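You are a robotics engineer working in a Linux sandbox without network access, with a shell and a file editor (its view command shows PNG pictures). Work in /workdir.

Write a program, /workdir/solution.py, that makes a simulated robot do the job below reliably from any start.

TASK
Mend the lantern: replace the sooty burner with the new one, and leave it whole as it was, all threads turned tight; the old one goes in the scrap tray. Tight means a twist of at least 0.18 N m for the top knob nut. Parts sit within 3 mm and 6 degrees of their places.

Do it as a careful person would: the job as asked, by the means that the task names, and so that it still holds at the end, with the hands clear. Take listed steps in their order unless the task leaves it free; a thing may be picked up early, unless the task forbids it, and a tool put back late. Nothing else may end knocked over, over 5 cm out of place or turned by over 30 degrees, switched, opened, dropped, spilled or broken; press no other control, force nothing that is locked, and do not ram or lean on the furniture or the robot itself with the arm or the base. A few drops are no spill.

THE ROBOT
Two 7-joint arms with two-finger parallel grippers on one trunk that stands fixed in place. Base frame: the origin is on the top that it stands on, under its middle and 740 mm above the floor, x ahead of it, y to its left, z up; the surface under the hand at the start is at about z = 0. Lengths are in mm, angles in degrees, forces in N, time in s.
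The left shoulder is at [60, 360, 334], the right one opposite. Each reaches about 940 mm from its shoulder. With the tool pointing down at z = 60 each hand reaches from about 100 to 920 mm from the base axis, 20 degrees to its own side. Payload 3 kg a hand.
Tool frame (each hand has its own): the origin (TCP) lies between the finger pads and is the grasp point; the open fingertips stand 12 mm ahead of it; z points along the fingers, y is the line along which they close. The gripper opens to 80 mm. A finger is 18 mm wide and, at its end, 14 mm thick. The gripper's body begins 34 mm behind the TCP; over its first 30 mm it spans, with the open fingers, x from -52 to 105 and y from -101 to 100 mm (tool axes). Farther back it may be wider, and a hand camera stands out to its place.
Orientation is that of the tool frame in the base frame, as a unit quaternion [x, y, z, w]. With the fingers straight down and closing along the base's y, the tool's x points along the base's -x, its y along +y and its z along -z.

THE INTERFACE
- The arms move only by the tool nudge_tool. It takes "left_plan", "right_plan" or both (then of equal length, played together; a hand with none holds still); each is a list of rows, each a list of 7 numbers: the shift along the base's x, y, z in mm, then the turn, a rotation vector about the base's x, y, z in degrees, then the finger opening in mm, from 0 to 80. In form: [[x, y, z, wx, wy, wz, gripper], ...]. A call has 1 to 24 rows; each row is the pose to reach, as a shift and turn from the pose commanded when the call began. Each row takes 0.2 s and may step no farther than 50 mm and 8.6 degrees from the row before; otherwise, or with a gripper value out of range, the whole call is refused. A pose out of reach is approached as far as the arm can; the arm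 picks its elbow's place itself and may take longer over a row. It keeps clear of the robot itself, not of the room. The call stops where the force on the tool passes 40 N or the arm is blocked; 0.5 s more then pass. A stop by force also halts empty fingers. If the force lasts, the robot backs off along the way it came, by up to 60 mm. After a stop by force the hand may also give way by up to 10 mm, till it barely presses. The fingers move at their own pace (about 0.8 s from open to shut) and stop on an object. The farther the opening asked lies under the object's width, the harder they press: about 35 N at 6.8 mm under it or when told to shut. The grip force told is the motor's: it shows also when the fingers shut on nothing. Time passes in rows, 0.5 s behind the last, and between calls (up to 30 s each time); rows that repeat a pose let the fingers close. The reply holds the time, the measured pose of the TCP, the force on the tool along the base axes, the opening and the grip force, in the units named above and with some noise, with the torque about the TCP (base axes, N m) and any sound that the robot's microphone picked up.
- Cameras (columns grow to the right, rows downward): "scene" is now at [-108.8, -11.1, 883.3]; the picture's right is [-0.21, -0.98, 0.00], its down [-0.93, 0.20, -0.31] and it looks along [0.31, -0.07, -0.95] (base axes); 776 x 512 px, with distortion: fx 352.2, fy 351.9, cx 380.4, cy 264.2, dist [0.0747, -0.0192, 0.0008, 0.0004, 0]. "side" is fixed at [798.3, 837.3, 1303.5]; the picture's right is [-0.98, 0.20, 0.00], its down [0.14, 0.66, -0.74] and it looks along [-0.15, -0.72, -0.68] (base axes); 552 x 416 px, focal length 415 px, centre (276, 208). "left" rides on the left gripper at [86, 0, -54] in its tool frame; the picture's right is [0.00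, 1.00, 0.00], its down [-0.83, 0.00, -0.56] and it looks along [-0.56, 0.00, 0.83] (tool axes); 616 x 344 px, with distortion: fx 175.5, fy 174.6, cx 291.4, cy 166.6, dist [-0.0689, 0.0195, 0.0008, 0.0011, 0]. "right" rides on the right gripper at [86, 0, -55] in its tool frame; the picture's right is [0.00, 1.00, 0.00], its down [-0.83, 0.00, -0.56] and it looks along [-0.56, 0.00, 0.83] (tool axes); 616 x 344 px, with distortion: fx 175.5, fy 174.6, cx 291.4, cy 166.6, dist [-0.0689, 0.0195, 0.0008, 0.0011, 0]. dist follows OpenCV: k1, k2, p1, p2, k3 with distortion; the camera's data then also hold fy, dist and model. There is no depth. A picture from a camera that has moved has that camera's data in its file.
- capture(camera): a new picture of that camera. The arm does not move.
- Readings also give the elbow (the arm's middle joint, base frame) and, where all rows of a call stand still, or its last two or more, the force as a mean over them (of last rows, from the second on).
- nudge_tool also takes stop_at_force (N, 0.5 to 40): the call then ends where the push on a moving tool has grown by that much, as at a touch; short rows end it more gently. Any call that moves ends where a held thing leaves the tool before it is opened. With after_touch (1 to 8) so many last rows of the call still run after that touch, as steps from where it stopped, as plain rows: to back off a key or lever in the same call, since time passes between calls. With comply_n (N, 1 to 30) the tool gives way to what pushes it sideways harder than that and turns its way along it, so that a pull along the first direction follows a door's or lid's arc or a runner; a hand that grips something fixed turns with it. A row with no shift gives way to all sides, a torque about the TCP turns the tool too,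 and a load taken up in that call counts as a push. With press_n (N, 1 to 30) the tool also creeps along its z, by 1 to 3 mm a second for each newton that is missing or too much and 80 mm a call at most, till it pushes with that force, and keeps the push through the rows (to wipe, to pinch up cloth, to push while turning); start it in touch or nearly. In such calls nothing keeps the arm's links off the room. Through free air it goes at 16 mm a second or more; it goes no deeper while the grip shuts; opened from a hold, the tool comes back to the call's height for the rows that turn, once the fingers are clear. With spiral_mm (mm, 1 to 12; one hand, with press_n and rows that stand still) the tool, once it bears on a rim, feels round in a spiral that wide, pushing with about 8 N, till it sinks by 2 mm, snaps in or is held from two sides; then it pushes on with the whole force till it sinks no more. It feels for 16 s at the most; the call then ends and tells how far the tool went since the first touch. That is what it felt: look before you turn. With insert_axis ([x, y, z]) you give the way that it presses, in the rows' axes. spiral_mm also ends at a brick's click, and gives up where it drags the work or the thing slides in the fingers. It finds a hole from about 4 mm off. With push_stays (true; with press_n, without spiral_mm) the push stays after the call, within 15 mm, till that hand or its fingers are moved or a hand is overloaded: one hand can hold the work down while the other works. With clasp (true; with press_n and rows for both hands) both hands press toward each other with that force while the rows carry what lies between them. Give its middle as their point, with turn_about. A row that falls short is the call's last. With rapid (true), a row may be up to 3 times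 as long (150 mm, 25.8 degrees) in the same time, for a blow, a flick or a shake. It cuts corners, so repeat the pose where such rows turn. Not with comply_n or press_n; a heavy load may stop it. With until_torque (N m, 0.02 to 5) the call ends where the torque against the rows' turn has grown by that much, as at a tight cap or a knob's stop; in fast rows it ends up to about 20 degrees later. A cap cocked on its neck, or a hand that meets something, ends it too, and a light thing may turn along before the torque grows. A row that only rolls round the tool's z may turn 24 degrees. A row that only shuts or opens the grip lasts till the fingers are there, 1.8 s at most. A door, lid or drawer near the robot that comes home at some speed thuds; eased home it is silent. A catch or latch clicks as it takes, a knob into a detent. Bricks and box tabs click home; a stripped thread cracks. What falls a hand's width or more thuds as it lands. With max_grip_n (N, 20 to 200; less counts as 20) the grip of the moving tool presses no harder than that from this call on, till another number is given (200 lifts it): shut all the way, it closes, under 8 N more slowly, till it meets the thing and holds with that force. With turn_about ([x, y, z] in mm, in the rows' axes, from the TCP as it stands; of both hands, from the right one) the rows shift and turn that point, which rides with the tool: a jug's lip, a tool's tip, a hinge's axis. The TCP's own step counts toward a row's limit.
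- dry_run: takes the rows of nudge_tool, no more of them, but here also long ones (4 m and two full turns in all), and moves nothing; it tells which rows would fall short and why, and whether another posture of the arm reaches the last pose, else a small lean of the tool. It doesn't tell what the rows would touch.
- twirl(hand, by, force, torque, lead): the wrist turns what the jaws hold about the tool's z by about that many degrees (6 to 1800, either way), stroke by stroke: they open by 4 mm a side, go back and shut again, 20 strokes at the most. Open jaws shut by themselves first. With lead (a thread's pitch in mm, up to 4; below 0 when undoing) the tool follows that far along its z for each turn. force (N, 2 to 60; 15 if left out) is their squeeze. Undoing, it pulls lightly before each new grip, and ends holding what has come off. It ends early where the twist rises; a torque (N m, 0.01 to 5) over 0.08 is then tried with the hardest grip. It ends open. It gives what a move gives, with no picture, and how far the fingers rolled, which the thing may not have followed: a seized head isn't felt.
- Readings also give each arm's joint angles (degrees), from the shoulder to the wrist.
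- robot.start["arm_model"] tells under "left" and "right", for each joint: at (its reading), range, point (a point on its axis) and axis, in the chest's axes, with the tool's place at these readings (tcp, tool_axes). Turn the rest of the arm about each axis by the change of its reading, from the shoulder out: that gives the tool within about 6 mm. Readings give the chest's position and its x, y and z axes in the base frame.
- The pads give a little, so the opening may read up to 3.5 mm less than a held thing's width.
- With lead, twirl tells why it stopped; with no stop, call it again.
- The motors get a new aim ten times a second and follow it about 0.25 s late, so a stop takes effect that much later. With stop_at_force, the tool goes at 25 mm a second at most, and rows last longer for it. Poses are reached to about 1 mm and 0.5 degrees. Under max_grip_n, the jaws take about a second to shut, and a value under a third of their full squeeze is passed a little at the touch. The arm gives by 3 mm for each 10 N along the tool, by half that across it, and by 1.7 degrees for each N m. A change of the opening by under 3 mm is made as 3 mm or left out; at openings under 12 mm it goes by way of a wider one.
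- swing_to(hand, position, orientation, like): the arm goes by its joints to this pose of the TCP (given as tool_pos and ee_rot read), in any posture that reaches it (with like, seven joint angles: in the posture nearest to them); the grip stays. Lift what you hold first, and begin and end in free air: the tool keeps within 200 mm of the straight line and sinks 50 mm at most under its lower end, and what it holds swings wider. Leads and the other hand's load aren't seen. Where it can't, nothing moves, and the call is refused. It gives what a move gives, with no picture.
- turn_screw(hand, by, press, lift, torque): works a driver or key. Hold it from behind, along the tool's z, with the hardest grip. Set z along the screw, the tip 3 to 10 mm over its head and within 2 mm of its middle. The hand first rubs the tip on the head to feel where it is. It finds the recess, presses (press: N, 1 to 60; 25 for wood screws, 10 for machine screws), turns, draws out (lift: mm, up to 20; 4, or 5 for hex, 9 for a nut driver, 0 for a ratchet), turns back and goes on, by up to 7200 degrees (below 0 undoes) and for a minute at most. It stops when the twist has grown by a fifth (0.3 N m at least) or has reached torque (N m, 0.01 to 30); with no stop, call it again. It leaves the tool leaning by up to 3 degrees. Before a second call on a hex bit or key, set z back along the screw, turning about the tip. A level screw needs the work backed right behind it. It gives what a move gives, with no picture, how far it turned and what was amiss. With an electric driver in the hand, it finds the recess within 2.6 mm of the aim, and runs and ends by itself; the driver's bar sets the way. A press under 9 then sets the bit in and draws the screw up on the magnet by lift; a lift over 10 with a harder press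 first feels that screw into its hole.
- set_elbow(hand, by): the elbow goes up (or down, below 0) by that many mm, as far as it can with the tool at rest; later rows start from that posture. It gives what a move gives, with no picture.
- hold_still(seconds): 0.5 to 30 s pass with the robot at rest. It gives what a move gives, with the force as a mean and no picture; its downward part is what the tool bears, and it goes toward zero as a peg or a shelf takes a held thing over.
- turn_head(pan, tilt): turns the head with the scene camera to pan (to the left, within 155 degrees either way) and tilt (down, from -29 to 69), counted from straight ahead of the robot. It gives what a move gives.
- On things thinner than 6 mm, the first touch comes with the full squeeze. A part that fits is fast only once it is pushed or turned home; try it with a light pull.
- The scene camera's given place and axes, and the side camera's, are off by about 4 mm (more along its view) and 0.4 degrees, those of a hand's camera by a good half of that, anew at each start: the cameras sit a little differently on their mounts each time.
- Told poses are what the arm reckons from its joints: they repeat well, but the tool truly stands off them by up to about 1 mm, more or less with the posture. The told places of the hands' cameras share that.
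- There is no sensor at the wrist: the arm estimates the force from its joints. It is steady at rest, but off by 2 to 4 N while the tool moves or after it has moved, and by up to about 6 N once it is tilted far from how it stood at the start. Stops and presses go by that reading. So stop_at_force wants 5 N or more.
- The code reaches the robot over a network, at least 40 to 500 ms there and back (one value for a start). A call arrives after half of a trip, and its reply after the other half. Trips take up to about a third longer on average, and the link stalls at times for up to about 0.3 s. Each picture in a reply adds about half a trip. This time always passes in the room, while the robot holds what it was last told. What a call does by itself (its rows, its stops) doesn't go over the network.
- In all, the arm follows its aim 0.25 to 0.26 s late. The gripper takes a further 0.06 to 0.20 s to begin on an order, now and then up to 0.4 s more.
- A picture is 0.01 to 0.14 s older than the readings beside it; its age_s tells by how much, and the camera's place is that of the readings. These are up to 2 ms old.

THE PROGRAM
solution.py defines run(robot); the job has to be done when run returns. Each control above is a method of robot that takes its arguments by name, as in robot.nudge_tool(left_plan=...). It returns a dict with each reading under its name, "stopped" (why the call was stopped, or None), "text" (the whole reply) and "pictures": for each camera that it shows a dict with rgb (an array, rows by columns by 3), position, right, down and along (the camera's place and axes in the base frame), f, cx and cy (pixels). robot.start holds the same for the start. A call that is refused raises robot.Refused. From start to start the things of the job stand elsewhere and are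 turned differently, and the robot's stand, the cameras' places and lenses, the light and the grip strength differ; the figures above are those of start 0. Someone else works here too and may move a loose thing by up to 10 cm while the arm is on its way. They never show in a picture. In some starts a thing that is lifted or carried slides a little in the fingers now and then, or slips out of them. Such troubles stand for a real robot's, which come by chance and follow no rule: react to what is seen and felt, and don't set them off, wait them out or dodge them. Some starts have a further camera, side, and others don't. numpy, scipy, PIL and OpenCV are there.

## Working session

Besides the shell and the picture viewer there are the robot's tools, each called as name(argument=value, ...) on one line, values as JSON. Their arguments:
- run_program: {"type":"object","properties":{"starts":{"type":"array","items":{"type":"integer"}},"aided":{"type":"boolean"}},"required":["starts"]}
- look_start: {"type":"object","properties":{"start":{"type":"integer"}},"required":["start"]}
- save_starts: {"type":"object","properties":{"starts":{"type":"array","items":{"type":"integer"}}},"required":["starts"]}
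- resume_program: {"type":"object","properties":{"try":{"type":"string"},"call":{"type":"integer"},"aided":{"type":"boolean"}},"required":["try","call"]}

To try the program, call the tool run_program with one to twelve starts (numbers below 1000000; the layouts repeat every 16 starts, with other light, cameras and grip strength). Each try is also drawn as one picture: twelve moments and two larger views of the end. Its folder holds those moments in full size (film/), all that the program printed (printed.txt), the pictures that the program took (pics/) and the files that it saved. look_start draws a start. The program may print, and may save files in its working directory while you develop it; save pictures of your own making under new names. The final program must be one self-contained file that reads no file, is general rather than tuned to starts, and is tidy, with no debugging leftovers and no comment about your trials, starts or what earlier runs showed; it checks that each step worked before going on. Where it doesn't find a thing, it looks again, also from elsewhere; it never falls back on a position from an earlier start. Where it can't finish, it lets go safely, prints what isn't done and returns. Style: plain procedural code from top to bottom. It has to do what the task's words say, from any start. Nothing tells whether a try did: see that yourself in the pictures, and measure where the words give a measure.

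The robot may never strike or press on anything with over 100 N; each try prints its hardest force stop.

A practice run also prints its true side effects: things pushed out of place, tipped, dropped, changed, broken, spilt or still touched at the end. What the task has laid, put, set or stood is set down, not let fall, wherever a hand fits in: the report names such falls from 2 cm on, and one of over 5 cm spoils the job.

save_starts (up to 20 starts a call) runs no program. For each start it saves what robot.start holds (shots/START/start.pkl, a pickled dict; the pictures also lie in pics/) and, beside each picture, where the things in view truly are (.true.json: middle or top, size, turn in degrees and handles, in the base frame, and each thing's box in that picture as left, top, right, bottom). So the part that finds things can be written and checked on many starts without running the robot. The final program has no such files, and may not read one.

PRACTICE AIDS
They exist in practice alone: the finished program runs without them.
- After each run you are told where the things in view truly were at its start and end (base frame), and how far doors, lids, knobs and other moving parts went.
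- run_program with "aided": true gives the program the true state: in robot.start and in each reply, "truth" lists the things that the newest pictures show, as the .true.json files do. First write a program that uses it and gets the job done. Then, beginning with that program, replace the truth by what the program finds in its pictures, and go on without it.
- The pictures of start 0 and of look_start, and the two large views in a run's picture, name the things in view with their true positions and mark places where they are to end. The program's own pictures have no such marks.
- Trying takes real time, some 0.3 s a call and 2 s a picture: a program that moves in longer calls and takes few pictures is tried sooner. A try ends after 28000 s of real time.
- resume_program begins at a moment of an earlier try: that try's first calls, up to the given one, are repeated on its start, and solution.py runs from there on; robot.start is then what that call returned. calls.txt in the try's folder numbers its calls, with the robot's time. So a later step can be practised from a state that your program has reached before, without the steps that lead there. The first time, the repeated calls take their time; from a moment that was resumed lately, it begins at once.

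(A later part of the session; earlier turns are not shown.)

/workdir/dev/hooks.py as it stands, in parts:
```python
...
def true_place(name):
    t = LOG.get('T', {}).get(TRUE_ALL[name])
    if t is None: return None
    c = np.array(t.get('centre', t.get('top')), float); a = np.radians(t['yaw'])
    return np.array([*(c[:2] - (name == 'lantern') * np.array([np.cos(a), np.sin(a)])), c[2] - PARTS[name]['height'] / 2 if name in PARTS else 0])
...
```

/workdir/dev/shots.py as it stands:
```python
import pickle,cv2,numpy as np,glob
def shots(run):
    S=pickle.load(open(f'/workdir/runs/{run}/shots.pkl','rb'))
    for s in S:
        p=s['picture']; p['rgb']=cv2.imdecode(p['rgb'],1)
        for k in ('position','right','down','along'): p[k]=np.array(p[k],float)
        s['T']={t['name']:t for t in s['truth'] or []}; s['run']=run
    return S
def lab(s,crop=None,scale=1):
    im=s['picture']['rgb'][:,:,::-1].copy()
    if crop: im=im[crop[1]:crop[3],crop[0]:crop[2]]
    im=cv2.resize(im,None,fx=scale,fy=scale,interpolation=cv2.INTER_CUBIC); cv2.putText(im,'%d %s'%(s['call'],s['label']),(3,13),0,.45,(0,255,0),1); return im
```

```bash
cd /workdir/dev; cat > u13.py <<'E'
from w import *
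for s in shots(sys.argv[1])[:12]:
    print(s['label'],s['camera'],round(s['reply']['time_s']),true_place(s,'lantern'),s['where'].get('lantern'))
E
python3 u13.py 037_start402; cat moves.py; cat hooks.py
```

```text
rest left scene 20 [ 126.5 -192.1    0. ] [ 125.5 -194.4    0. ]
rest left right 27 [ 126.5 -192.1    0. ] [ 125.5 -194.4    0. ]
pick_anyhow burner right 39 [ 126.5 -192.1    0. ] [ 121.7 -194.6    0. ]
view burner right 72 [ 126.5 -192.1    0. ] [ 121.7 -194.6    0. ]
view burner scene 72 [ 126.5 -192.1    0. ] [ 121.7 -194.6    0. ]
find_loose burner right 74 [ 126.5 -192.1    0. ] [ 121.7 -194.6    0. ]
find_loose burner right 81 [ 126.5 -192.1    0. ] [ 121.7 -194.6    0. ]
rest right left 96 [ 126.5 -192.1    0. ] [ 121.7 -194.6    0. ]
find_loose burner left 170 [192.6 -31.1   0. ] [ 123.2 -193.6    0. ]
find_loose burner left 175 [192.6 -31.1   0. ] [ 123.2 -193.6    0. ]
search burner 300 True left 177 [192.6 -31.1   0. ] [ 123.2 -193.6    0. ]
rest left right 195 [192.6 -31.1   0. ] [ 123.2 -193.6    0. ]
import glob,re,sys,numpy as np
n=0
for f in sorted(glob.glob('../runs/0*/log.txt')):
    L=open(f).read().split('\n')
    if any(l.startswith('DROP') for l in L) or len(L)<300: continue
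    op=''; last=-99; n+=1
    for i,l in enumerate(L):
        if l.startswith('> ') and not l.startswith('> rest'): op=l[2:]
        if 'left the tool' in l: last=i
        m=re.match(r'\s+TRUTH (.*?) \[(.*?)\] -> \[(.*?)\]',l)
        if m and i-last>25:
            a,b=(np.array(m[k].split(),float) for k in (2,3))
            if a[2]>-9 and np.linalg.norm((a-b)[:2])>15 and abs(a[2]-b[2])<12 and not(a[2]>60 and 'tank' not in m[1] and 'leaf' not in m[1]): print(f[8:-8],'|',op,'|',m[1],a,b,round(np.linalg.norm(a-b)))
print(n)

# ================================================================ development only: logging
import pickle, time, sys, traceback
np.set_printoptions(precision=1, suppress=True, linewidth=200)
LOG = {'shots': [], 'truth': {}, 'calls': 0}
def SAVE(world, camera, label, reply):
    picture = dict(reply['pictures'][camera]); picture['rgb'] = cv2.imencode('.png', picture['rgb'])[1]
    LOG['shots'].append({'label': label, 'camera': camera, 'picture': picture, 'truth': reply.get('truth'), 'call': LOG['calls'],
        'reply': {k: v for k, v in world['reply'].items() if k not in ('pictures', 'truth')}, 'held': world['held'], 'stack': list(world['stack']),
        'where': {k: v.copy() for k, v in world['where'].items() if k in world['blocks']}, 'stance': dict(world['stance'])})
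class Logged:
    def __init__(self, robot): self.robot, self.start, self.Refused = robot, robot.start, robot.Refused
    def __getattr__(self, name):
        def call(**kw):
            LOG['calls'] += 1
            try: r = getattr(self.robot, name)(**kw)
            except self.Refused as e:
                print('  #%d %s REFUSED %s' % (LOG['calls'], name, e), np.array(kw.get('position', 0)), np.round(kw.get('like', 0))); LOG['calls'] -= 1; raise
            if name == 'capture':
                LOG['T'] = {t['name']: t for t in r.get('truth') or []}
                if r['pictures']: SAVE(LOG['world'], kw['camera'], LOG['op'], r)
            h = kw.get('hand') or ('left' if 'left_plan' in kw else 'right' if 'right_plan' in kw else LOG.get('h', 'left')); LOG['h'] = h
            opts = {k: v for k, v in kw.items() if k in ('press_n', 'until_torque', 'spiral_mm') or (k, v) == ('stop_at_force', 12)}; opts = {k[:5]: v for k, v in opts.items()}
            if name == 'dry_run':
                if 'short' in r['text']: print('  #%d dry:' % LOG['calls'], r['text'][:200])
            elif 'time_s' in r and h + '_tool_pos' in r:
                A = Rotation.from_quat(r[h + '_ee_rot']).as_matrix(); hd, tl = np.degrees(np.arctan2([A[0, 1], A[2, 0]], [-A[1, 1], -A[2, 2]]))
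                extra = ['touch' if 'as much as was asked' in l else l[:110] for l in r['text'].split('\n') if not l.startswith(('stops so far', 'left_', 'right_', 'chest', 'head', 'time_s', 'left joints', 'right joints', 'truth')) and l]
                print('  #%d t%.0f %s %s n%d %s h%.0f t%.0f g%.1f F%s Tz%.2f q%s' % (LOG['calls'], r['time_s'], name[:5], h[0], len(kw.get(h + '_plan', [])), np.array(r[h + '_tool_pos']), hd, tl,
                      r[h + '_finger_gap'], np.round(r[h + '_wrist_force']).astype(int), r[h + '_torque'][2], np.round(r[h + '_joint angles']).astype(int)), opts or '', extra or '')
            for t in r.get('truth', []) or []:
                if t['name'] not in [*TRUE_ALL.values(), 'washing basket']: continue
                if t['name'] == 'scrap tray': t = dict(t, centre=[*t.get('centre', t.get('top'))[:2], 4], tilt=0)
                c = np.array(t.get('centre', t.get('top'))); old = LOG['truth'].get(t['name']); held = LOG['world']['held']
                if old is not None and (np.abs(c - old[0]).max() > 3.5 or abs(t.get('tilt', 0) - old[1]) > 2) and not (held and TRUE_NAMES[held] == t['name']):
                    print('      TRUTH', t['name'], old[0], '->', c, 'tilt', t.get('tilt'), 'yaw', t['yaw']); old = None
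                if old is None or (held and TRUE_NAMES[held] == t['name']): LOG['truth'][t['name']] = (c, t.get('tilt', 0))
            return r
        return call
TRUE_NAMES = {'nut': 'top knob nut', 'shade': 'lantern shade', 'chimney': 'slotted chimney', 'shield': 'heat shield', 'globe': 'lantern globe',
        'mantle': 'gauze mantle', 'sooty burner': 'sooty burner', 'burner': 'burner'}
def traced(f):
    def g(world, *a, **k):
        LOG['op'] = ' '.join([f.__name__] + [str(x) for x in a if isinstance(x, (str, int))]); print('>', LOG['op']); return f(world, *a, **k)
    return g
for _n in ('take', 'park', 'thread', 'scrap', 'relay', 'reserve', 'unscrew', 'seat_nut', 'screw_on', 'rest', 'survey', 'search', 'find_loose', 'pick_fallen', 'inspect', 'pick_anyhow', 'finish', 'let_go_safely'): globals()[_n] = traced(globals()[_n])
TRUE_ALL = dict(TRUE_NAMES, lantern='hire lantern tank', tray='scrap tray', leaflet='lantern leaflet', stand='spare part stand')
_spot, _sight, _look, _settle = spot, sight, look, settle
def settle(*a, **k):
    r = _settle(*a, **k); LOG['score'] = r[1]; return r
def spot(*a, **k):
    r = _spot(*a, **k); LOG['score'] = r[1]; return r
def true_place(name):
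    t = LOG.get('T', {}).get(TRUE_ALL[name])
    if t is None: return None
    c = np.array(t.get('centre', t.get('top')), float); a = np.radians(t['yaw'])
    return np.array([*(c[:2] - (name == 'lantern') * np.array([np.cos(a), np.sin(a)])), c[2] - PARTS[name]['height'] / 2 if name in PARTS else 0])
def sight(world, view, name, centre, reach, fallen=False):
    r = _sight(world, view, name, centre, reach, fallen); p = true_place(name)
    print('    SIGHT', view.get('camera'), name, 'reach', reach, 'F' * bool(fallen), 'ok' if r else 'NO', '%.2f' % LOG.get('score', 1), *([world['where'][name], np.array(world['stance'][name], float)] if r else []),
          *(['err', world['where'][name] - p] if r and p is not None else ['true', p]), 'T', (LOG.get('T', {}).get(TRUE_ALL[name]) or {}).get('tilt')); return r
_fit = best_fit
def best_fit(world, view, name, centre, reach, loose=False):
    r = _fit(world, view, name, centre, reach, loose); LOG['score'] = r[1]
    if sys._getframe(1).f_code.co_name == 'search': print('    FIT', view.get('camera'), name, '%.2f' % r[1], r[0], 'true', true_place(name))
    return r
def look(world, camera):
    v = _look(world, camera)
    if world['held'] and camera == world['hand']:
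        p = true_place(world['held']); o = world['offset']
        print('    HELD', world['held'], o, '%.2f' % LOG.get('score', 1), *(['err', o + v['tcp'] - p] if p is not None and o is not None and 'tcp' in v else []))
    return v
_inspect = inspect
def inspect(world, name):
    _inspect(world, name); p = true_place(name); t = LOG.get('T', {}).get(TRUE_ALL[name]) or {}
    print('    INSPECT', name, world['where'][name], np.array(world['stance'][name], float), 'err', None if p is None else world['where'][name] - p, 'T', t.get('tilt'), t.get('yaw'))
_release = release
def release(world):
    v = _release(world); T = {t['name']: t['yaw'] for t in world['reply'].get('truth') or []}
    print('twist %.2f' % v, 'tank', T.get('hire lantern tank'), 'rel', wrapped(T.get('hire lantern tank', 0) - T.get('top knob nut', 0))); return v
_next = next_step
def next_step(world):
    try: _next(world)
    except Missed as m: print('SETBACK', repr(m)); raise
_begin, _run = begin, run
def begin(robot):
    LOG['world'] = _begin(robot); return LOG['world']
def run(robot):
    import contextlib
    LOG.update(shots=[], truth={}, calls=0, op='', T={t['name']: t for t in robot.start.get('truth') or []}); t0 = time.process_time()
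    with open('log.txt', 'w', buffering=1) as f, contextlib.redirect_stdout(f if type(robot).__name__ != 'Mock' else sys.stdout):
        try: _run(Logged(robot))
        except Exception as e: traceback.print_exc(file=sys.stdout); print('CRASH', repr(e)[:80])
    print('cpu', round(time.process_time() - t0), ' | '.join(l.strip()[:70] for l in open('log.txt') if l.startswith(('SETBACK', 'Not done', 'CRASH', 'Stopped', 'The l'))).replace('SETBACK ', '').replace(' arm found no clear way', '')[:330], 'twist', round(LOG['world'].get('twist', -1), 2))
    pickle.dump(LOG['shots'], open('shots.pkl', 'wb'))
```

```bash
cd /workdir; for s in 401 403 405 407 408; do echo "== $s"; grep -n "^> pick_f\|SETBACK\|DROP\|INSPECT\|CRASH" runs/037_start$s/log.txt | cut -c1-120 | awk '{k=$0; sub(/^[0-9]+:/,"",k); if (k!=p2) print; p2=p1; p1=k}' | head -48 | tr -s ' ' | tr '\n' '|' | sed 's/SETBACK //g; s/ arm found no clear way//g; s/> pick_fallen/PF/g; s/INSPECT/I/g'; echo; done
```

```text
== 401
36:DROP burner|44:Dropped('burner')|54: I burner [ 331.1 -347.7 4.5] [266.4 90. ] err [-0.9 1.3 0.5] T 90 -3.0|55:PF burner|80:Dropped('burner')|82:Blocked('the right')|87:Blocked('the left')|126:GIVEUP burner the burner is nowhere to be seen|128:Blocked('the right')|134:Blocked('the left')|
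== 403
34:DROP burner|50:Dropped('burner')|58: I burner [323.3 162.4 4.5] [ 6.4 90. ] err [-0.7 -0.6 0.5] T 90 94.0|59:PF burner|85: I burner [215.4 -0.2 0. ] [0. 0.] err [ 0.4 -0.2 0. ] T 0 -16.0|196:Dropped('nut')|202: I nut [276.2 58.7 3.3] [66. 90.] err [ 0.2 0.7 -1.2] T 90 154.0|203:PF nut|227: I nut [220. 63.8 2.3] [132.8 55. ] err [ 2. 2.8 -0.2] T 55 166.0|259: I nut [241.5 41.5 0. ] [0. 0.] err [-0.5 0.5 -0.5] T 0 1.0|296:DROP chimney|307:Dropped('chimney')|317:Missed('chimney')|345:Missed('chimney')|353: I chimney [302.7 -74. 0. ] [ 0. 180.] err None T None None|354:PF chimney|385:Dropped('chimney')|391: I chimney [305.5 -81.4 0. ] [0. 0.] err [-0.5 0.6 -0.5] T 0 144.0|410:DROP shield|419:Dropped('shield')|425: I shield [ 334.5 -291.8 0. ] [0. 0.] err [ 1.5 -0.8 -0.5] T 0 -173.0|438:DROP globe|451:Dropped('globe')|456: I globe [85.1 94.8 0. ] [0. 0.] err [ 0.1 -0.2 0. ] T 180 -97.0|470:DROP mantle|485:Dropped('mantle')|494: I mantle [ 181.6 -288.7 -4. ] [238. 90.] err [ 0.6 -1.7 1. ] T 90 -32.0|495:PF mantle|517:Dropped('mantle')|533: I mantle [ 222.3 -309.2 -4. ] [236.4 90. ] err [ 1.3 -1.2 1. ] T 90 -32.0|534:PF mantle|560: I mantle [ 221.5 -260. -4. ] [210. 90.] err [ 0.5 -1. 1. ] T 90 -60.0|585: I mantle [ 221.4 -162.7 -4. ] [315.6 90. ] err [ 1.4 -0.7 1. ] T 90 -134.0|611: I mantle [ 240. -159.7 0. ] [0. 0.] err None T None None|625:DROP sooty burner|632:Dropped('sooty burner')|639: I sooty burner [282.6 111.2 4.5] [330.8 90. ] err None T None None|640:PF sooty burner|669: I sooty burner [253.3 220.6 4.5] [281.6 90. ] err None T None None|
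== 405
40:Blocked('the right')|160:DROP nut|168:Dropped('nut')|174: I nut [413.9 323.1 2.3] [ 4.8 55. ] err [-0.1 0.1 -0.2] T 55 108.0|175:PF nut|199: I nut [444.5 298.2 0. ] [0. 0.] err [-0.5 0.2 -0.5] T 0 101.0|250:DROP chimney|261:Dropped('chimney')|271:Missed('chimney')|287: I chimney [ 129.1 -255.7 13.5] [116.4 90. ] err [-0.9 0.3 1. ] T 90 21.0|288:PF chimney|289:Blocked('the left')|295:Blocked('the right')|298:Blocked('the left')|301:Blocked('the right')|306:Blocked('the left')|307:GIVEUP chimney the left|321:DROP shield|329:Dropped('shield')|335: I shield [ 258. -242.8 0. ] [0. 0.] err [-1. 0.2 -0.5] T 0 -110.0|349:DROP globe|360:Dropped('globe')|370:Missed('globe')|379: I globe [202.7 43. 0. ] [0. 0.] err None T None None|395:DROP mantle|409:Dropped('mantle')|418: I mantle [215.3 -41.9 -4. ] [100. 90.] err None T None None|419:PF mantle|443: I mantle [ 180.5 -200.8 -4. ] [60. 90.] err None T None None|463:Dropped('mantle')|469: I mantle [ 198.4 -199.5 -4. ] [245.2 90. ] err None T None None|470:PF mantle|492: I mantle [ 199.4 -200.6 -4. ] [230. 90.] err None T None None|514: I mantle [ 201.6 -202.6 -4. ] [236.4 90. ] err None T None None|537: I mantle [ 200. -201.7 -4. ] [230. 90.] err None T None None|559: I mantle [ 199.7 -201. -4. ] [243.2 90. ] err None T None None|581: I mantle [ 201.5 -200.6 -4. ] [43.6 90. ] err None T None None|603: I mantle [ 200.6 -203.1 -4. ] [227.2 90. ] err None T None None|625: I mantle [ 199.3 -200.6 -4. ] [243.2 90. ] err None T None None|647: I mantle [ 199.7 -200.1 -4. ] [243.2 90. ] err None T None None|669: I mantle [ 200.5 -201.6 -4. ] [238.8 90. ] err None T None None|691: I mantle [ 200.8 -199.1 -4. ] [58.4 90. ] err None T None None|
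== 407
40:DROP burner|56:Dropped('burner')|64: I burner [ 275.8 -217.4 4.5] [ 8. 90.] err [-0.2 0.6 0.5] T 90 100.0|65:PF burner|90: I burner [ 159.8 -138.6 0. ] [0. 0.] err [-0.2 0.4 0. ] T 0 -112.0|188:DROP nut|196:Dropped('nut')|205: I nut [304.1 -51.4 2.3] [281.2 55. ] err [ 0.1 0.6 -0.2] T 55 -2.0|206:PF nut|231: I nut [ 47. 169.8 2.3] [28. 55.] err [ 0. -0.2 -0.2] T 55 57.0|264: I nut [ 143.1 -202.5 0. ] [0. 0.] err [ 1.1 0.5 -0.5] T 0 -132.0|295:DROP chimney|303:Dropped('chimney')|309: I chimney [ 337.8 -243.7 0. ] [0. 0.] err [-0.2 0.3 -0.5] T 0 -42.0|322:DROP shield|330:Dropped('shield')|336: I shield [ 348.5 -182.8 0. ] [0. 0.] err [ 0.5 0.2 -0.5] T 0 -56.0|353:DROP globe|364:Dropped('globe')|374:Missed('globe')|398:Missed('globe')|424: I globe [ 234. -568.6 -6.2] [ 0. 90.] err [ -15. -737.6 -0.2] T 90 135.0|425:PF globe|436:Missed('globe')|442: I globe [ 247.3 -570.5 -6.2] [ 0. 90.] err [ -1.7 -739.5 -0.2] T 90 135.0|443:PF globe|453:Missed('globe')|457: I globe [ 249.4 -571.4 -6.2] [ 0. 90.] err [ 0.4 -740.4 -0.2] T 90 135.0|458:PF globe|469:Missed('globe')|475: I globe [ 249.9 -571.6 -6.2] [ 0. 90.] err [ 0.9 -740.6 -0.2] T 90 135.0|476:PF globe|487:Missed('globe')|501:Missed('globe')|537:GIVEUP globe globe|890:Missed('globe')|891:GIVEUP globe globe|956:Blocked('the right')|975:Blocked('the left')|
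== 408
39:DROP burner|50:Dropped('burner')|56: I burner [ 205.4 -191.3 3.4] [310. 119.] err [1.4 0.7 0.4] T 119 -131.0|57:PF burner|82: I burner [198.9 94.3 0. ] [0. 0.] err [-0.1 0.3 0. ] T 0 -13.0|179:DROP nut|187:Dropped('nut')|193: I nut [256.7 -44.6 3.3] [72. 90.] err [-0.3 0.4 -1.2] T 90 161.0|194:PF nut|217: I nut [229.3 -64.3 3.3] [28.8 90. ] err [ 0.3 0.7 -1.2] T 90 -60.0|244: I nut [255.3 168.9 0. ] [0. 0.] err [-0.7 -1.1 -0.5] T 0 37.0|277:DROP chimney|285:Dropped('chimney')|291: I chimney [ 214.4 -181.4 0. ] [ 0. 180.] err None T None None|292:PF chimney|322:Missed('chimney')|331:Missed('chimney')|337: I chimney [ 242.4 -216.8 13.5] [135.6 90. ] err [ 1.4 -0.8 1. ] T 90 -135.0|338:PF chimney|368: I chimney [121.7 141. 0. ] [ 0. 180.] err [-1.3 1. -0.5] T 180 -32.0|405: I chimney [120.4 159.6 13.5] [328. 90.] err [-0.6 -0.4 1. ] T 90 60.0|434: I chimney [122.1 142.6 0. ] [ 0. 180.] err [ 0.1 2.6 -0.5] T 180 -17.0|461: I chimney [256.7 47.8 13.5] [337.2 90. ] err [-1.3 7.8 1. ] T 90 -120.0|493: I chimney [ 239.5 -175.9 0. ] [0. 0.] err [ 0.5 0.1 -0.5] T 0 150.0|507:DROP shield|515:Dropped('shield')|525: I shield [295.1 26. 0. ] [0. 0.] err [ 0.1 -0. -0.5] T 0 -163.0|539:DROP globe|556:Dropped('globe')|558:Blocked('the left')|561:Blocked('the right')|573:Missed('globe')|595:Missed('globe')|599: I globe [ 566.2 -305.3 -6.2] [ 2.8 90. ] err [ 249.2 -377.3 -2.2] T 86 175.0|600:PF globe|605:Blocked('the left')|608:GIVEUP globe the left|622:DROP mantle|633:Dropped('mantle')|643:Missed('mantle')|654: I mantle [151. 33. -4.] [97.2 90. ] err [-1. -1. 1.] T 90 -170.0|655:PF mantle|684: I mantle [127.4 153. 0. ] [0. 0.] err [0.4 0. 0. ] T 180 156.0|703:DROP sooty burner|718:Dropped('sooty burner')|733:Missed('sooty burner')|754:Missed('sooty burner')|760: I sooty burner [178.7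 -55.1 3.4] [ -2.8 119. ] err [ -0.3 -10.1 0.4] T 119 -107.0|
```

```bash
cd /workdir; sed -n 55,82p runs/037_start401/log.txt | cut -c1-200; echo; sed -n 493,540p runs/037_start405/log.txt | cut -c1-140
```

```text
> pick_fallen burner
  #48 t110 nudge r n6 [ 357.2 -318.7  330.1] h-130 t25 g54.2 F[-1  2  1] Tz-0.08 q[-94  59 126 143 -42 109   7]  
  #49 t114 swing r n0 [ 455.3 -329.1  360.9] h171 t42 g54.2 F[-1  4  1] Tz0.16 q[-76  11  85 112  -6 111  27]  
  #50 t116 swing r n0 [ 355.9 -343.4  304.6] h133 t52 g54.2 F[ 1  4 -1] Tz0.24 q[-65 -15  52 135  23 108  33]  
  #51 t118 swing r n0 [ 331.2 -345.6  329.6] h90 t55 g54.2 F[ 1  1 -2] Tz-0.06 q[-65 -44  30 158  54 109  35]  
  #53 t120 nudge r n6 [ 331.5 -344.7  129.4] h90 t55 g54.2 F[ 2  1 -1] Tz-0.02 q[-70  -4  46 164  58  67  17]  
  #54 t122 nudge r n1 [ 331.4 -344.9   90. ] h90 t55 g54.2 F[ 2  0 -3] Tz0.29 q[-72   9  48 163  55  55  16] {'stop_': 12} 
  #55 t124 nudge r n2 [ 331.  -345.1   55. ] h90 t55 g54.2 F[ 3  1 -1] Tz0.31 q[-69  20  43 161  52  46  14] {'stop_': 12} 
  #56 t125 nudge r n1 [ 331.3 -345.2   50.4] h90 t55 g54.2 F[ 3  1 -1] Tz0.19 q[-69  22  43 160  52  45  14]  
  #57 t127 nudge r n6 [ 331.5 -345.1   20.4] h90 t55 g54.2 F[ 2  1 -1] Tz0.19 q[-67  30  40 158  50  39  13]  
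  #58 t129 nudge r n1 [ 331.5 -345.2   20.5] h90 t55 g31.5 F[ 2  1 -1] Tz0.19 q[-67  30  40 158  50  39  13]  
  #59 t130 nudge r n3 [ 331.  -344.5   60.2] h90 t55 g31.5 F[ 2  0 -2] Tz0.09 q[-70  19  44 161  53  47  15]  
> park burner
  #60 t135 nudge r n9 [ 331.5 -344.9  330.8] h110 t55 g31.5 F[ 3  2 -3] Tz0.16 q[-65 -33  36 149  44 112  24]  
  #61 t141 swing r n0 [229.3  11.  329.5] h38 t-23 g12.4 F[0 2 1] Tz0.01 q[  17  -15   41  128   16   85 -167]  ['heard: thud', 'stopped (right hand): the held thing left the tool; the commanded pose 
  #62 t142 nudge r n1 [229.   10.6 329.3] h38 t-23 g44.4 F[0 1 1] Tz0.27 q[  17  -15   41  129   16   85 -167]  
      TRUTH burner [ 89. 255.  17.] -> [ 85. 261.  16.] tilt 90 yaw -46.0
  #63 t143 nudge r n1 [229.   10.6 329.3] h38 t-23 g44.4 F[0 1 1] Tz0.27 q[  17  -15   41  129   16   85 -167]  
> find_loose burner
    SIGHT right burner reach 250 F NO 0.12 true [ 85. 261.   4.] T 90
  #65 t150 swing r n0 [ 168.5 -165.5  329.9] h-120 t61 g44.4 F[0 4 2] Tz0.06 q[ 18 -20  41 140   4 116 -11]  
  #67 t151 nudge r n2 [ 168.5 -166.3  244.5] h-120 t61 g44.4 F[-1  5  1] Tz0.19 q[ 17  -9  43 146   3 102  -4]  
> search burner 300 True
  #70 t153 nudge r n5 [229.7  10.6 331. ] h-120 t25 g44.4 F[-1  3  2] Tz0.02 q[ 19 -12  43 126   8  88  -2]  
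    FIT right burner 0.52 [ 78.8 264.5  21.2 336.8 119. ] true [ 85. 261.   4.]
SETBACK Dropped('burner')
> inspect burner
SETBACK Blocked('the right arm found no clear way')

> pick_fallen mantle
  #458 t866 nudge l n20 [ 199.1 -201.   126.2] h-35 t-10 g56.1 F[-2 -1  0] Tz-0.03 q[  24   41   55  114  -33   54 -120]  
  #459 t868 nudge l n1 [ 199.5 -200.4   86.9] h-35 t-10 g56.1 F[-2 -1  0] Tz0.10 q[  26   45   51  113  -36   50 -118] {'stop_': 12} 
  #460 t870 nudge l n2 [ 198.8 -200.3   48.4] h-35 t-10 g56.1 F[-2 -1 -1] Tz0.01 q[  29   48   47  112  -39   47 -117] {'stop_': 12} 
  #461 t871 nudge l n1 [ 199.  -200.7   44.4] h-35 t-10 g56.1 F[-2 -1  0] Tz0.04 q[  29   49   47  112  -40   47 -117]  
  #462 t873 nudge l n6 [ 199.7 -201.    17.1] h-35 t-10 g56.1 F[-2  0  0] Tz0.01 q[  31   52   44  110  -42   45 -116]  
  #463 t875 nudge l n1 [ 199.5 -201.    16.9] h-35 t-10 g36.0 F[-2  0  0] Tz0.01 q[  31   52   44  110  -42   45 -116]  
  #464 t876 nudge l n3 [ 200.  -200.5   57.3] h-35 t-10 g36.0 F[-1 -1  0] Tz-0.06 q[  28   48   48  112  -39   48 -117]  
> park mantle
  #466 t879 nudge l n10 [ 199.9 -200.7  159.1] h-30 t-10 g36.0 F[-2 -1  0] Tz-0.07 q[  22   37   57  114  -29   55 -117]  
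  #467 t884 nudge l n2 [ 199.5 -200.4   71.9] h-30 t-10 g36.0 F[-1  0  0] Tz0.07 q[  28   45   48  113  -36   48 -114] {'stop_': 12} 
  #468 t886 nudge l n2 [ 200.5 -200.4   32.9] h-30 t-10 g36.0 F[-2 -2 -1] Tz-0.10 q[  30   50   45  112  -39   45 -112] {'stop_': 12} 
  #469 t887 nudge l n3 [ 200.3 -200.    29.1] h-30 t-10 g36.0 F[-2 -1 -1] Tz0.00 q[  31   50   44  112  -39   45 -112]  
  #470 t890 nudge l n13 [ 199.9 -200.2   16.4] h-30 t-10 g36.0 F[-1 -1 -1] Tz0.02 q[  32   51   43  111  -40   44 -112]  ['touch']
  #471 t891 nudge l n1 [ 199.9 -200.2   16.4] h-30 t-10 g49.9 F[-1 -1 -1] Tz0.01 q[  32   51   43  111  -40   44 -112]  
  #472 t892 nudge l n3 [ 200.1 -199.9   72.1] h-30 t-10 g49.9 F[-2 -1 -1] Tz-0.11 q[  28   45   48  113  -36   48 -114]  
> inspect mantle
  #474 t896 nudge l n12 [ 200.  -199.7  133.1] h-40 t5 g60.1 F[-1  0 -1] Tz-0.09 q[  25   33   52  122  -45   41 -113]  
  #475 t898 nudge l n1 [ 200.6 -200.    95.8] h-40 t5 g60.1 F[-1  0 -1] Tz0.05 q[  29   37   47  121  -50   38 -110] {'stop_': 12} 
  #478 t903 nudge l n21 [ 199.9 -200.4  133.1] h50 t5 g60.1 F[-2  0 -1] Tz-0.21 q[ 37  30  41 117 -32  47 -31]  
  #479 t906 nudge l n1 [ 200.4 -200.    95.4] h50 t5 g60.1 F[-2 -1 -1] Tz-0.10 q[ 39  34  38 117 -36  44 -29] {'stop_': 12} 
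    INSPECT mantle [ 201.6 -202.6   -4. ] [236.4  90. ] err None T None None
> pick_fallen mantle
  #482 t914 nudge l n16 [ 201.6 -202.7  245.1] h-28 t-9 g56.1 F[-2 -1 -1] Tz0.02 q[  15   30   66  112  -22   63 -117]  
  #483 t915 nudge l n5 [ 201.7 -202.6  126.3] h-35 t-10 g56.1 F[-2 -1  0] Tz0.02 q[  23   42   55  113  -33   54 -119]  
  #484 t917 nudge l n1 [ 201.7 -202.5   86.5] h-35 t-10 g56.1 F[-2 -2  0] Tz-0.01 q[  26   45   51  112  -37   51 -118] {'stop_': 12} 
  #485 t920 nudge l n2 [ 201.8 -202.2   48.8] h-35 t-10 g56.1 F[-2 -1  0] Tz-0.10 q[  29   49   47  111  -40   48 -117] {'stop_': 12} 
  #486 t920 nudge l n1 [ 201.5 -202.6   44.6] h-35 t-10 g56.1 F[-2 -1  0] Tz0.11 q[  29   49   47  111  -40   48 -117]  
  #487 t922 nudge l n6 [ 201.6 -202.2   17. ] h-35 t-10 g56.1 F[-2 -1 -1] Tz0.07 q[  31   52   44  110  -42   46 -116]  
  #488 t924 nudge l n1 [ 201.6 -202.2   17.1] h-35 t-10 g36.0 F[-2 -1  0] Tz0.07 q[  31   52   44  110  -42   46 -116]  
  #489 t925 nudge l n3 [ 201.6 -202.3   56.8] h-35 t-10 g36.0 F[-2  0 -2] Tz-0.13 q[  28   48   48  112  -39   48 -117]  
> park mantle
  #491 t929 nudge l n11 [ 199.6 -200.5  158.7] h-45 t-10 g36.0 F[-2 -1  0] Tz-0.04 q[  21   39   59  112  -32   59 -129]  
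  #492 t933 nudge l n2 [ 200.3 -199.7   71.9] h-45 t-10 g36.0 F[-2  0  0] Tz0.06 q[  27   47   50  112  -40   52 -126] {'stop_': 12} 
  #493 t935 nudge l n2 [ 200.1 -199.9   32.7] h-45 t-10 g36.0 F[-2 -1  0] Tz0.02 q[  30   51   47  110  -43   49 -125] {'stop_': 12} 
  #494 t936 nudge l n3 [ 200.5 -199.8   28.8] h-45 t-10 g36.0 F[-1 -1  0] Tz-0.01 q[  30   52   46  110  -43   49 -125]  
  #495 t939 nudge l n13 [ 199.8 -200.    16.7] h-45 t-10 g36.3 F[-2 -1  0] Tz-0.13 q[  31   53   45  109  -44   48 -124]  ['touch']
  #496 t940 nudge l n1 [ 199.8 -200.    16.6] h-45 t-10 g50.2 F[-2 -1  0] Tz-0.13 q[  31   53   45  109  -44   48 -124]  
  #497 t941 nudge l n3 [ 200.  -199.9   72.1] h-45 t-10 g50.2 F[-2 -1 -2] Tz-0.13 q[  27   47   50  112  -40   52 -126]  
> inspect mantle
  #499 t945 nudge l n12 [ 199.9 -199.7  133. ] h-50 t5 g60.1 F[-2 -1 -1] Tz0.06 q[  23   34   54  122  -47   41 -122]  
  #500 t947 nudge l n1 [ 199.6 -199.3   95.9] h-50 t5 g60.1 F[-2  0 -2] Tz0.04 q[  27   38   49  121  -52   38 -119] {'stop_': 12} 
  #503 t952 nudge l n17 [ 200.7 -200.1  132.9] h10 t5 g60.1 F[-1  0 -1] Tz-0.05 q[ 32  31  46 120 -39  45 -66]  
  #504 t954 nudge l n1 [ 200.2 -199.6   95.7] h10 t5 g60.1 F[-2 -1  0] Tz-0.01 q[ 35  35  42 119 -44  42 -64] {'stop_': 12} 
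    INSPECT mantle [ 200.  -201.7   -4. ] [230.  90.] err None T None None
> pick_fallen mantle
  #507 t962 nudge l n16 [ 200.5 -201.3  126.2] h-35 t-10 g55.2 F[-2 -1  0] Tz0.04 q[  24   41   55  113  -33   54 -119]  
  #508 t964 nudge l n1 [ 200.3 -201.7   86.7] h-35 t-10 g55.2 F[-1  0  0] Tz0.02 q[  26   45   51  112  -36   51 -118] {'stop_': 12} 
```

```bash
cd /workdir; sed -n 353,425p runs/037_start407/log.txt | grep -v "  #" | cut -c1-160; echo; sed -n 539,600p runs/037_start408/log.txt | grep -v "  #"| cut -c1-160; echo; sed -n 909,1000p runs/037_start402/log.txt | grep -v "  #"| cut -c1-160
```

```text
DROP globe
      TRUTH lantern globe [241. 161.  61.] -> [249. 169.  29.] tilt 90 yaw 135.0
> find_loose globe
    SIGHT left globe reach 250 F NO 0.34 true [249. 169.  -6.] T 90
SETBACK Dropped('globe')
> take globe
    SIGHT left lantern reach 18  ok 0.76 [206.2  45.3   0. ] [0. 0.] err [-0.4  0.5  0. ] T 0
SETBACK Missed('globe')
> find_loose globe
    SIGHT left globe reach 250 F NO 0.33 true [249. 169.  -6.] T 90
> search globe 300 True
    FIT left globe 0.37 [253.  169.6   0.    0.    0. ] true [249. 169.  -6.]
    FIT scene globe 0.34 [ 302.2 -198.9   28.8  238.4   90. ] true [249. 169.  -6.]
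> rest left
    FIT scene globe 0.40 [ 276.3 -222.1    7.   147.2   22.4] true [249. 169.  -6.]
> inspect globe
> search globe 300 True
    FIT left globe 0.34 [ 557.  -209.3   28.8    2.    90. ] true [249. 169.  -6.]
    FIT scene globe 0.41 [ 220.7 -379.8    7.   151.2   29. ] true [249. 169.  -6.]
> rest left
    FIT scene globe 0.41 [ 219.5 -377.6    7.   143.2   27.6] true [249. 169.  -6.]
SETBACK Missed('globe')
> inspect globe
> rest left
> search globe 300 True
    FIT right globe 0.41 [ 138.5 -555.4   28.8    2.8   90. ] true [249. 169.  -6.]
    FIT scene globe 0.39 [ 408.7 -556.    28.8    0.    90. ] true [249. 169.  -6.]
> rest right
    FIT scene globe 0.33 [ 303.  -199.2   28.8  240.    90. ] true [249. 169.  -6.]
SETBACK Missed('globe')
> inspect globe
    INSPECT globe [ 234.  -568.6   -6.2] [ 0. 90.] err [ -15.  -737.6   -0.2] T 90 135.0
> pick_fallen globe

DROP globe
      TRUTH lantern globe [259. 119. 110.] -> [317.  72.  31.] tilt 86 yaw 175.0
      TRUTH top knob nut [256. 170.  11.] -> [252. 184.  11.] tilt 0 yaw 85.0
> find_loose globe
    SIGHT left globe reach 250 F NO 0.32 true [317.  72.  -4.] T 86
> search globe 300 True
    FIT left globe 0.34 [ 237.5 -143.1    0.     0.     0. ] true [317.  72.  -4.]
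    FIT scene globe 0.36 [144.  249.   28.8 136.8  90. ] true [317.  72.  -4.]
> rest left
    FIT scene globe 0.29 [ 30.9 239.   28.8 178.4  90. ] true [317.  72.  -4.]
SETBACK Dropped('globe')
> inspect globe
SETBACK Blocked('the left arm found no clear way')
> inspect globe
> rest left
SETBACK Blocked('the right arm found no clear way')
> inspect globe
> search globe 300 True
    FIT right globe 0.39 [-16.7 211.   28.8  76.8  90. ] true [317.  72.  -4.]
    FIT scene globe 0.23 [ -9.3 239.4  28.8  -9.6  90. ] true [317.  72.  -4.]
> rest right
    FIT scene globe 0.27 [ 30.5 237.7  28.8 177.2  90. ] true [317.  72.  -4.]
SETBACK Missed('globe')
> inspect globe
> search globe 300 True
    FIT right globe 0.30 [236.  256.8   0.    0.    0. ] true [317.  72.  -4.]
    FIT scene globe 0.24 [ -9.6 239.1  28.8  -9.6  90. ] true [317.  72.  -4.]
> rest right
    FIT scene globe 0.28 [ -9.5 239.1  28.8  -9.6  90. ] true [317.  72.  -4.]
    FIT right globe 0.34 [ 487.2 -288.8    0.     0.     0. ] true [317.  72.  -4.]
SETBACK Missed('globe')
> inspect globe
    INSPECT globe [ 566.2 -305.3   -6.2] [ 2.8 90. ] err [ 249.2 -377.3   -2.2] T 86 175.0
> pick_fallen globe

DROP globe
      TRUTH lantern globe [146.  97.  67.] -> [148. 100.  29.] tilt 90 yaw -30.0
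> find_loose globe
    SIGHT right globe reach 250 F NO 0.37 true [148. 100.  -6.] T 90
SETBACK Dropped('globe')
> rest right
> take globe
    SIGHT left lantern reach 18  ok 0.70 [192.4 -31.7   0. ] [0. 0.] err [-0.2 -0.6  0. ] T 0
SETBACK Missed('globe')
> find_loose globe
    SIGHT left globe reach 250 F NO 0.32 true [148. 100.  -6.] T 90
> search globe 300 True
    FIT left globe 0.31 [176.7  62.4   0.    0.    0. ] true [148. 100.  -6.]
    FIT scene globe 0.37 [ 35.1 215.4  28.8 161.2  90. ] true [148. 100.  -6.]
> rest left
    FIT scene globe 0.33 [ 24.6 184.3  28.8 160.   90. ] true [148. 100.  -6.]
> inspect globe
> rest left
> search globe 300 True
    FIT right globe 0.40 [ 11.5 200.4  28.8  75.2  90. ] true [148. 100.  -6.]
    FIT scene globe 0.32 [ -4.4 227.2   0.    0.    0. ] true [148. 100.  -6.]
> rest right
    FIT scene globe 0.30 [ -3.8 227.2   0.    0.    0. ] true [148. 100.  -6.]
SETBACK Missed('globe')
> inspect globe
> search globe 300 True
    FIT right globe 0.32 [139.6 441.6  28.8   2.8  90. ] true [148. 100.  -6.]
    FIT scene globe 0.31 [ 23.6 181.3  28.8 160.   90. ] true [148. 100.  -6.]
> rest right
    FIT scene globe 0.31 [-28.1 242.9  28.8 346.4  90. ] true [148. 100.  -6.]
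    FIT right globe 0.38 [ 153.6 -397.7    0.     0.     0. ] true [148. 100.  -6.]
SETBACK Missed('globe')
> inspect globe
> rest right
SETBACK Blocked('the left arm found no clear way')
> inspect globe
> search globe 300 True
    FIT left globe 0.31 [ 207.4 -646.5   28.8  180.    90. ] true [148. 100.  -6.]
    FIT scene globe 0.48 [ 285.9 -496.7    7.   144.5   31.4] true [148. 100.  -6.]
> rest left
    FIT scene globe 0.47 [ 284.9 -497.7    7.   142.9   31.4] true [148. 100.  -6.]
SETBACK Missed('globe')
> inspect globe
```

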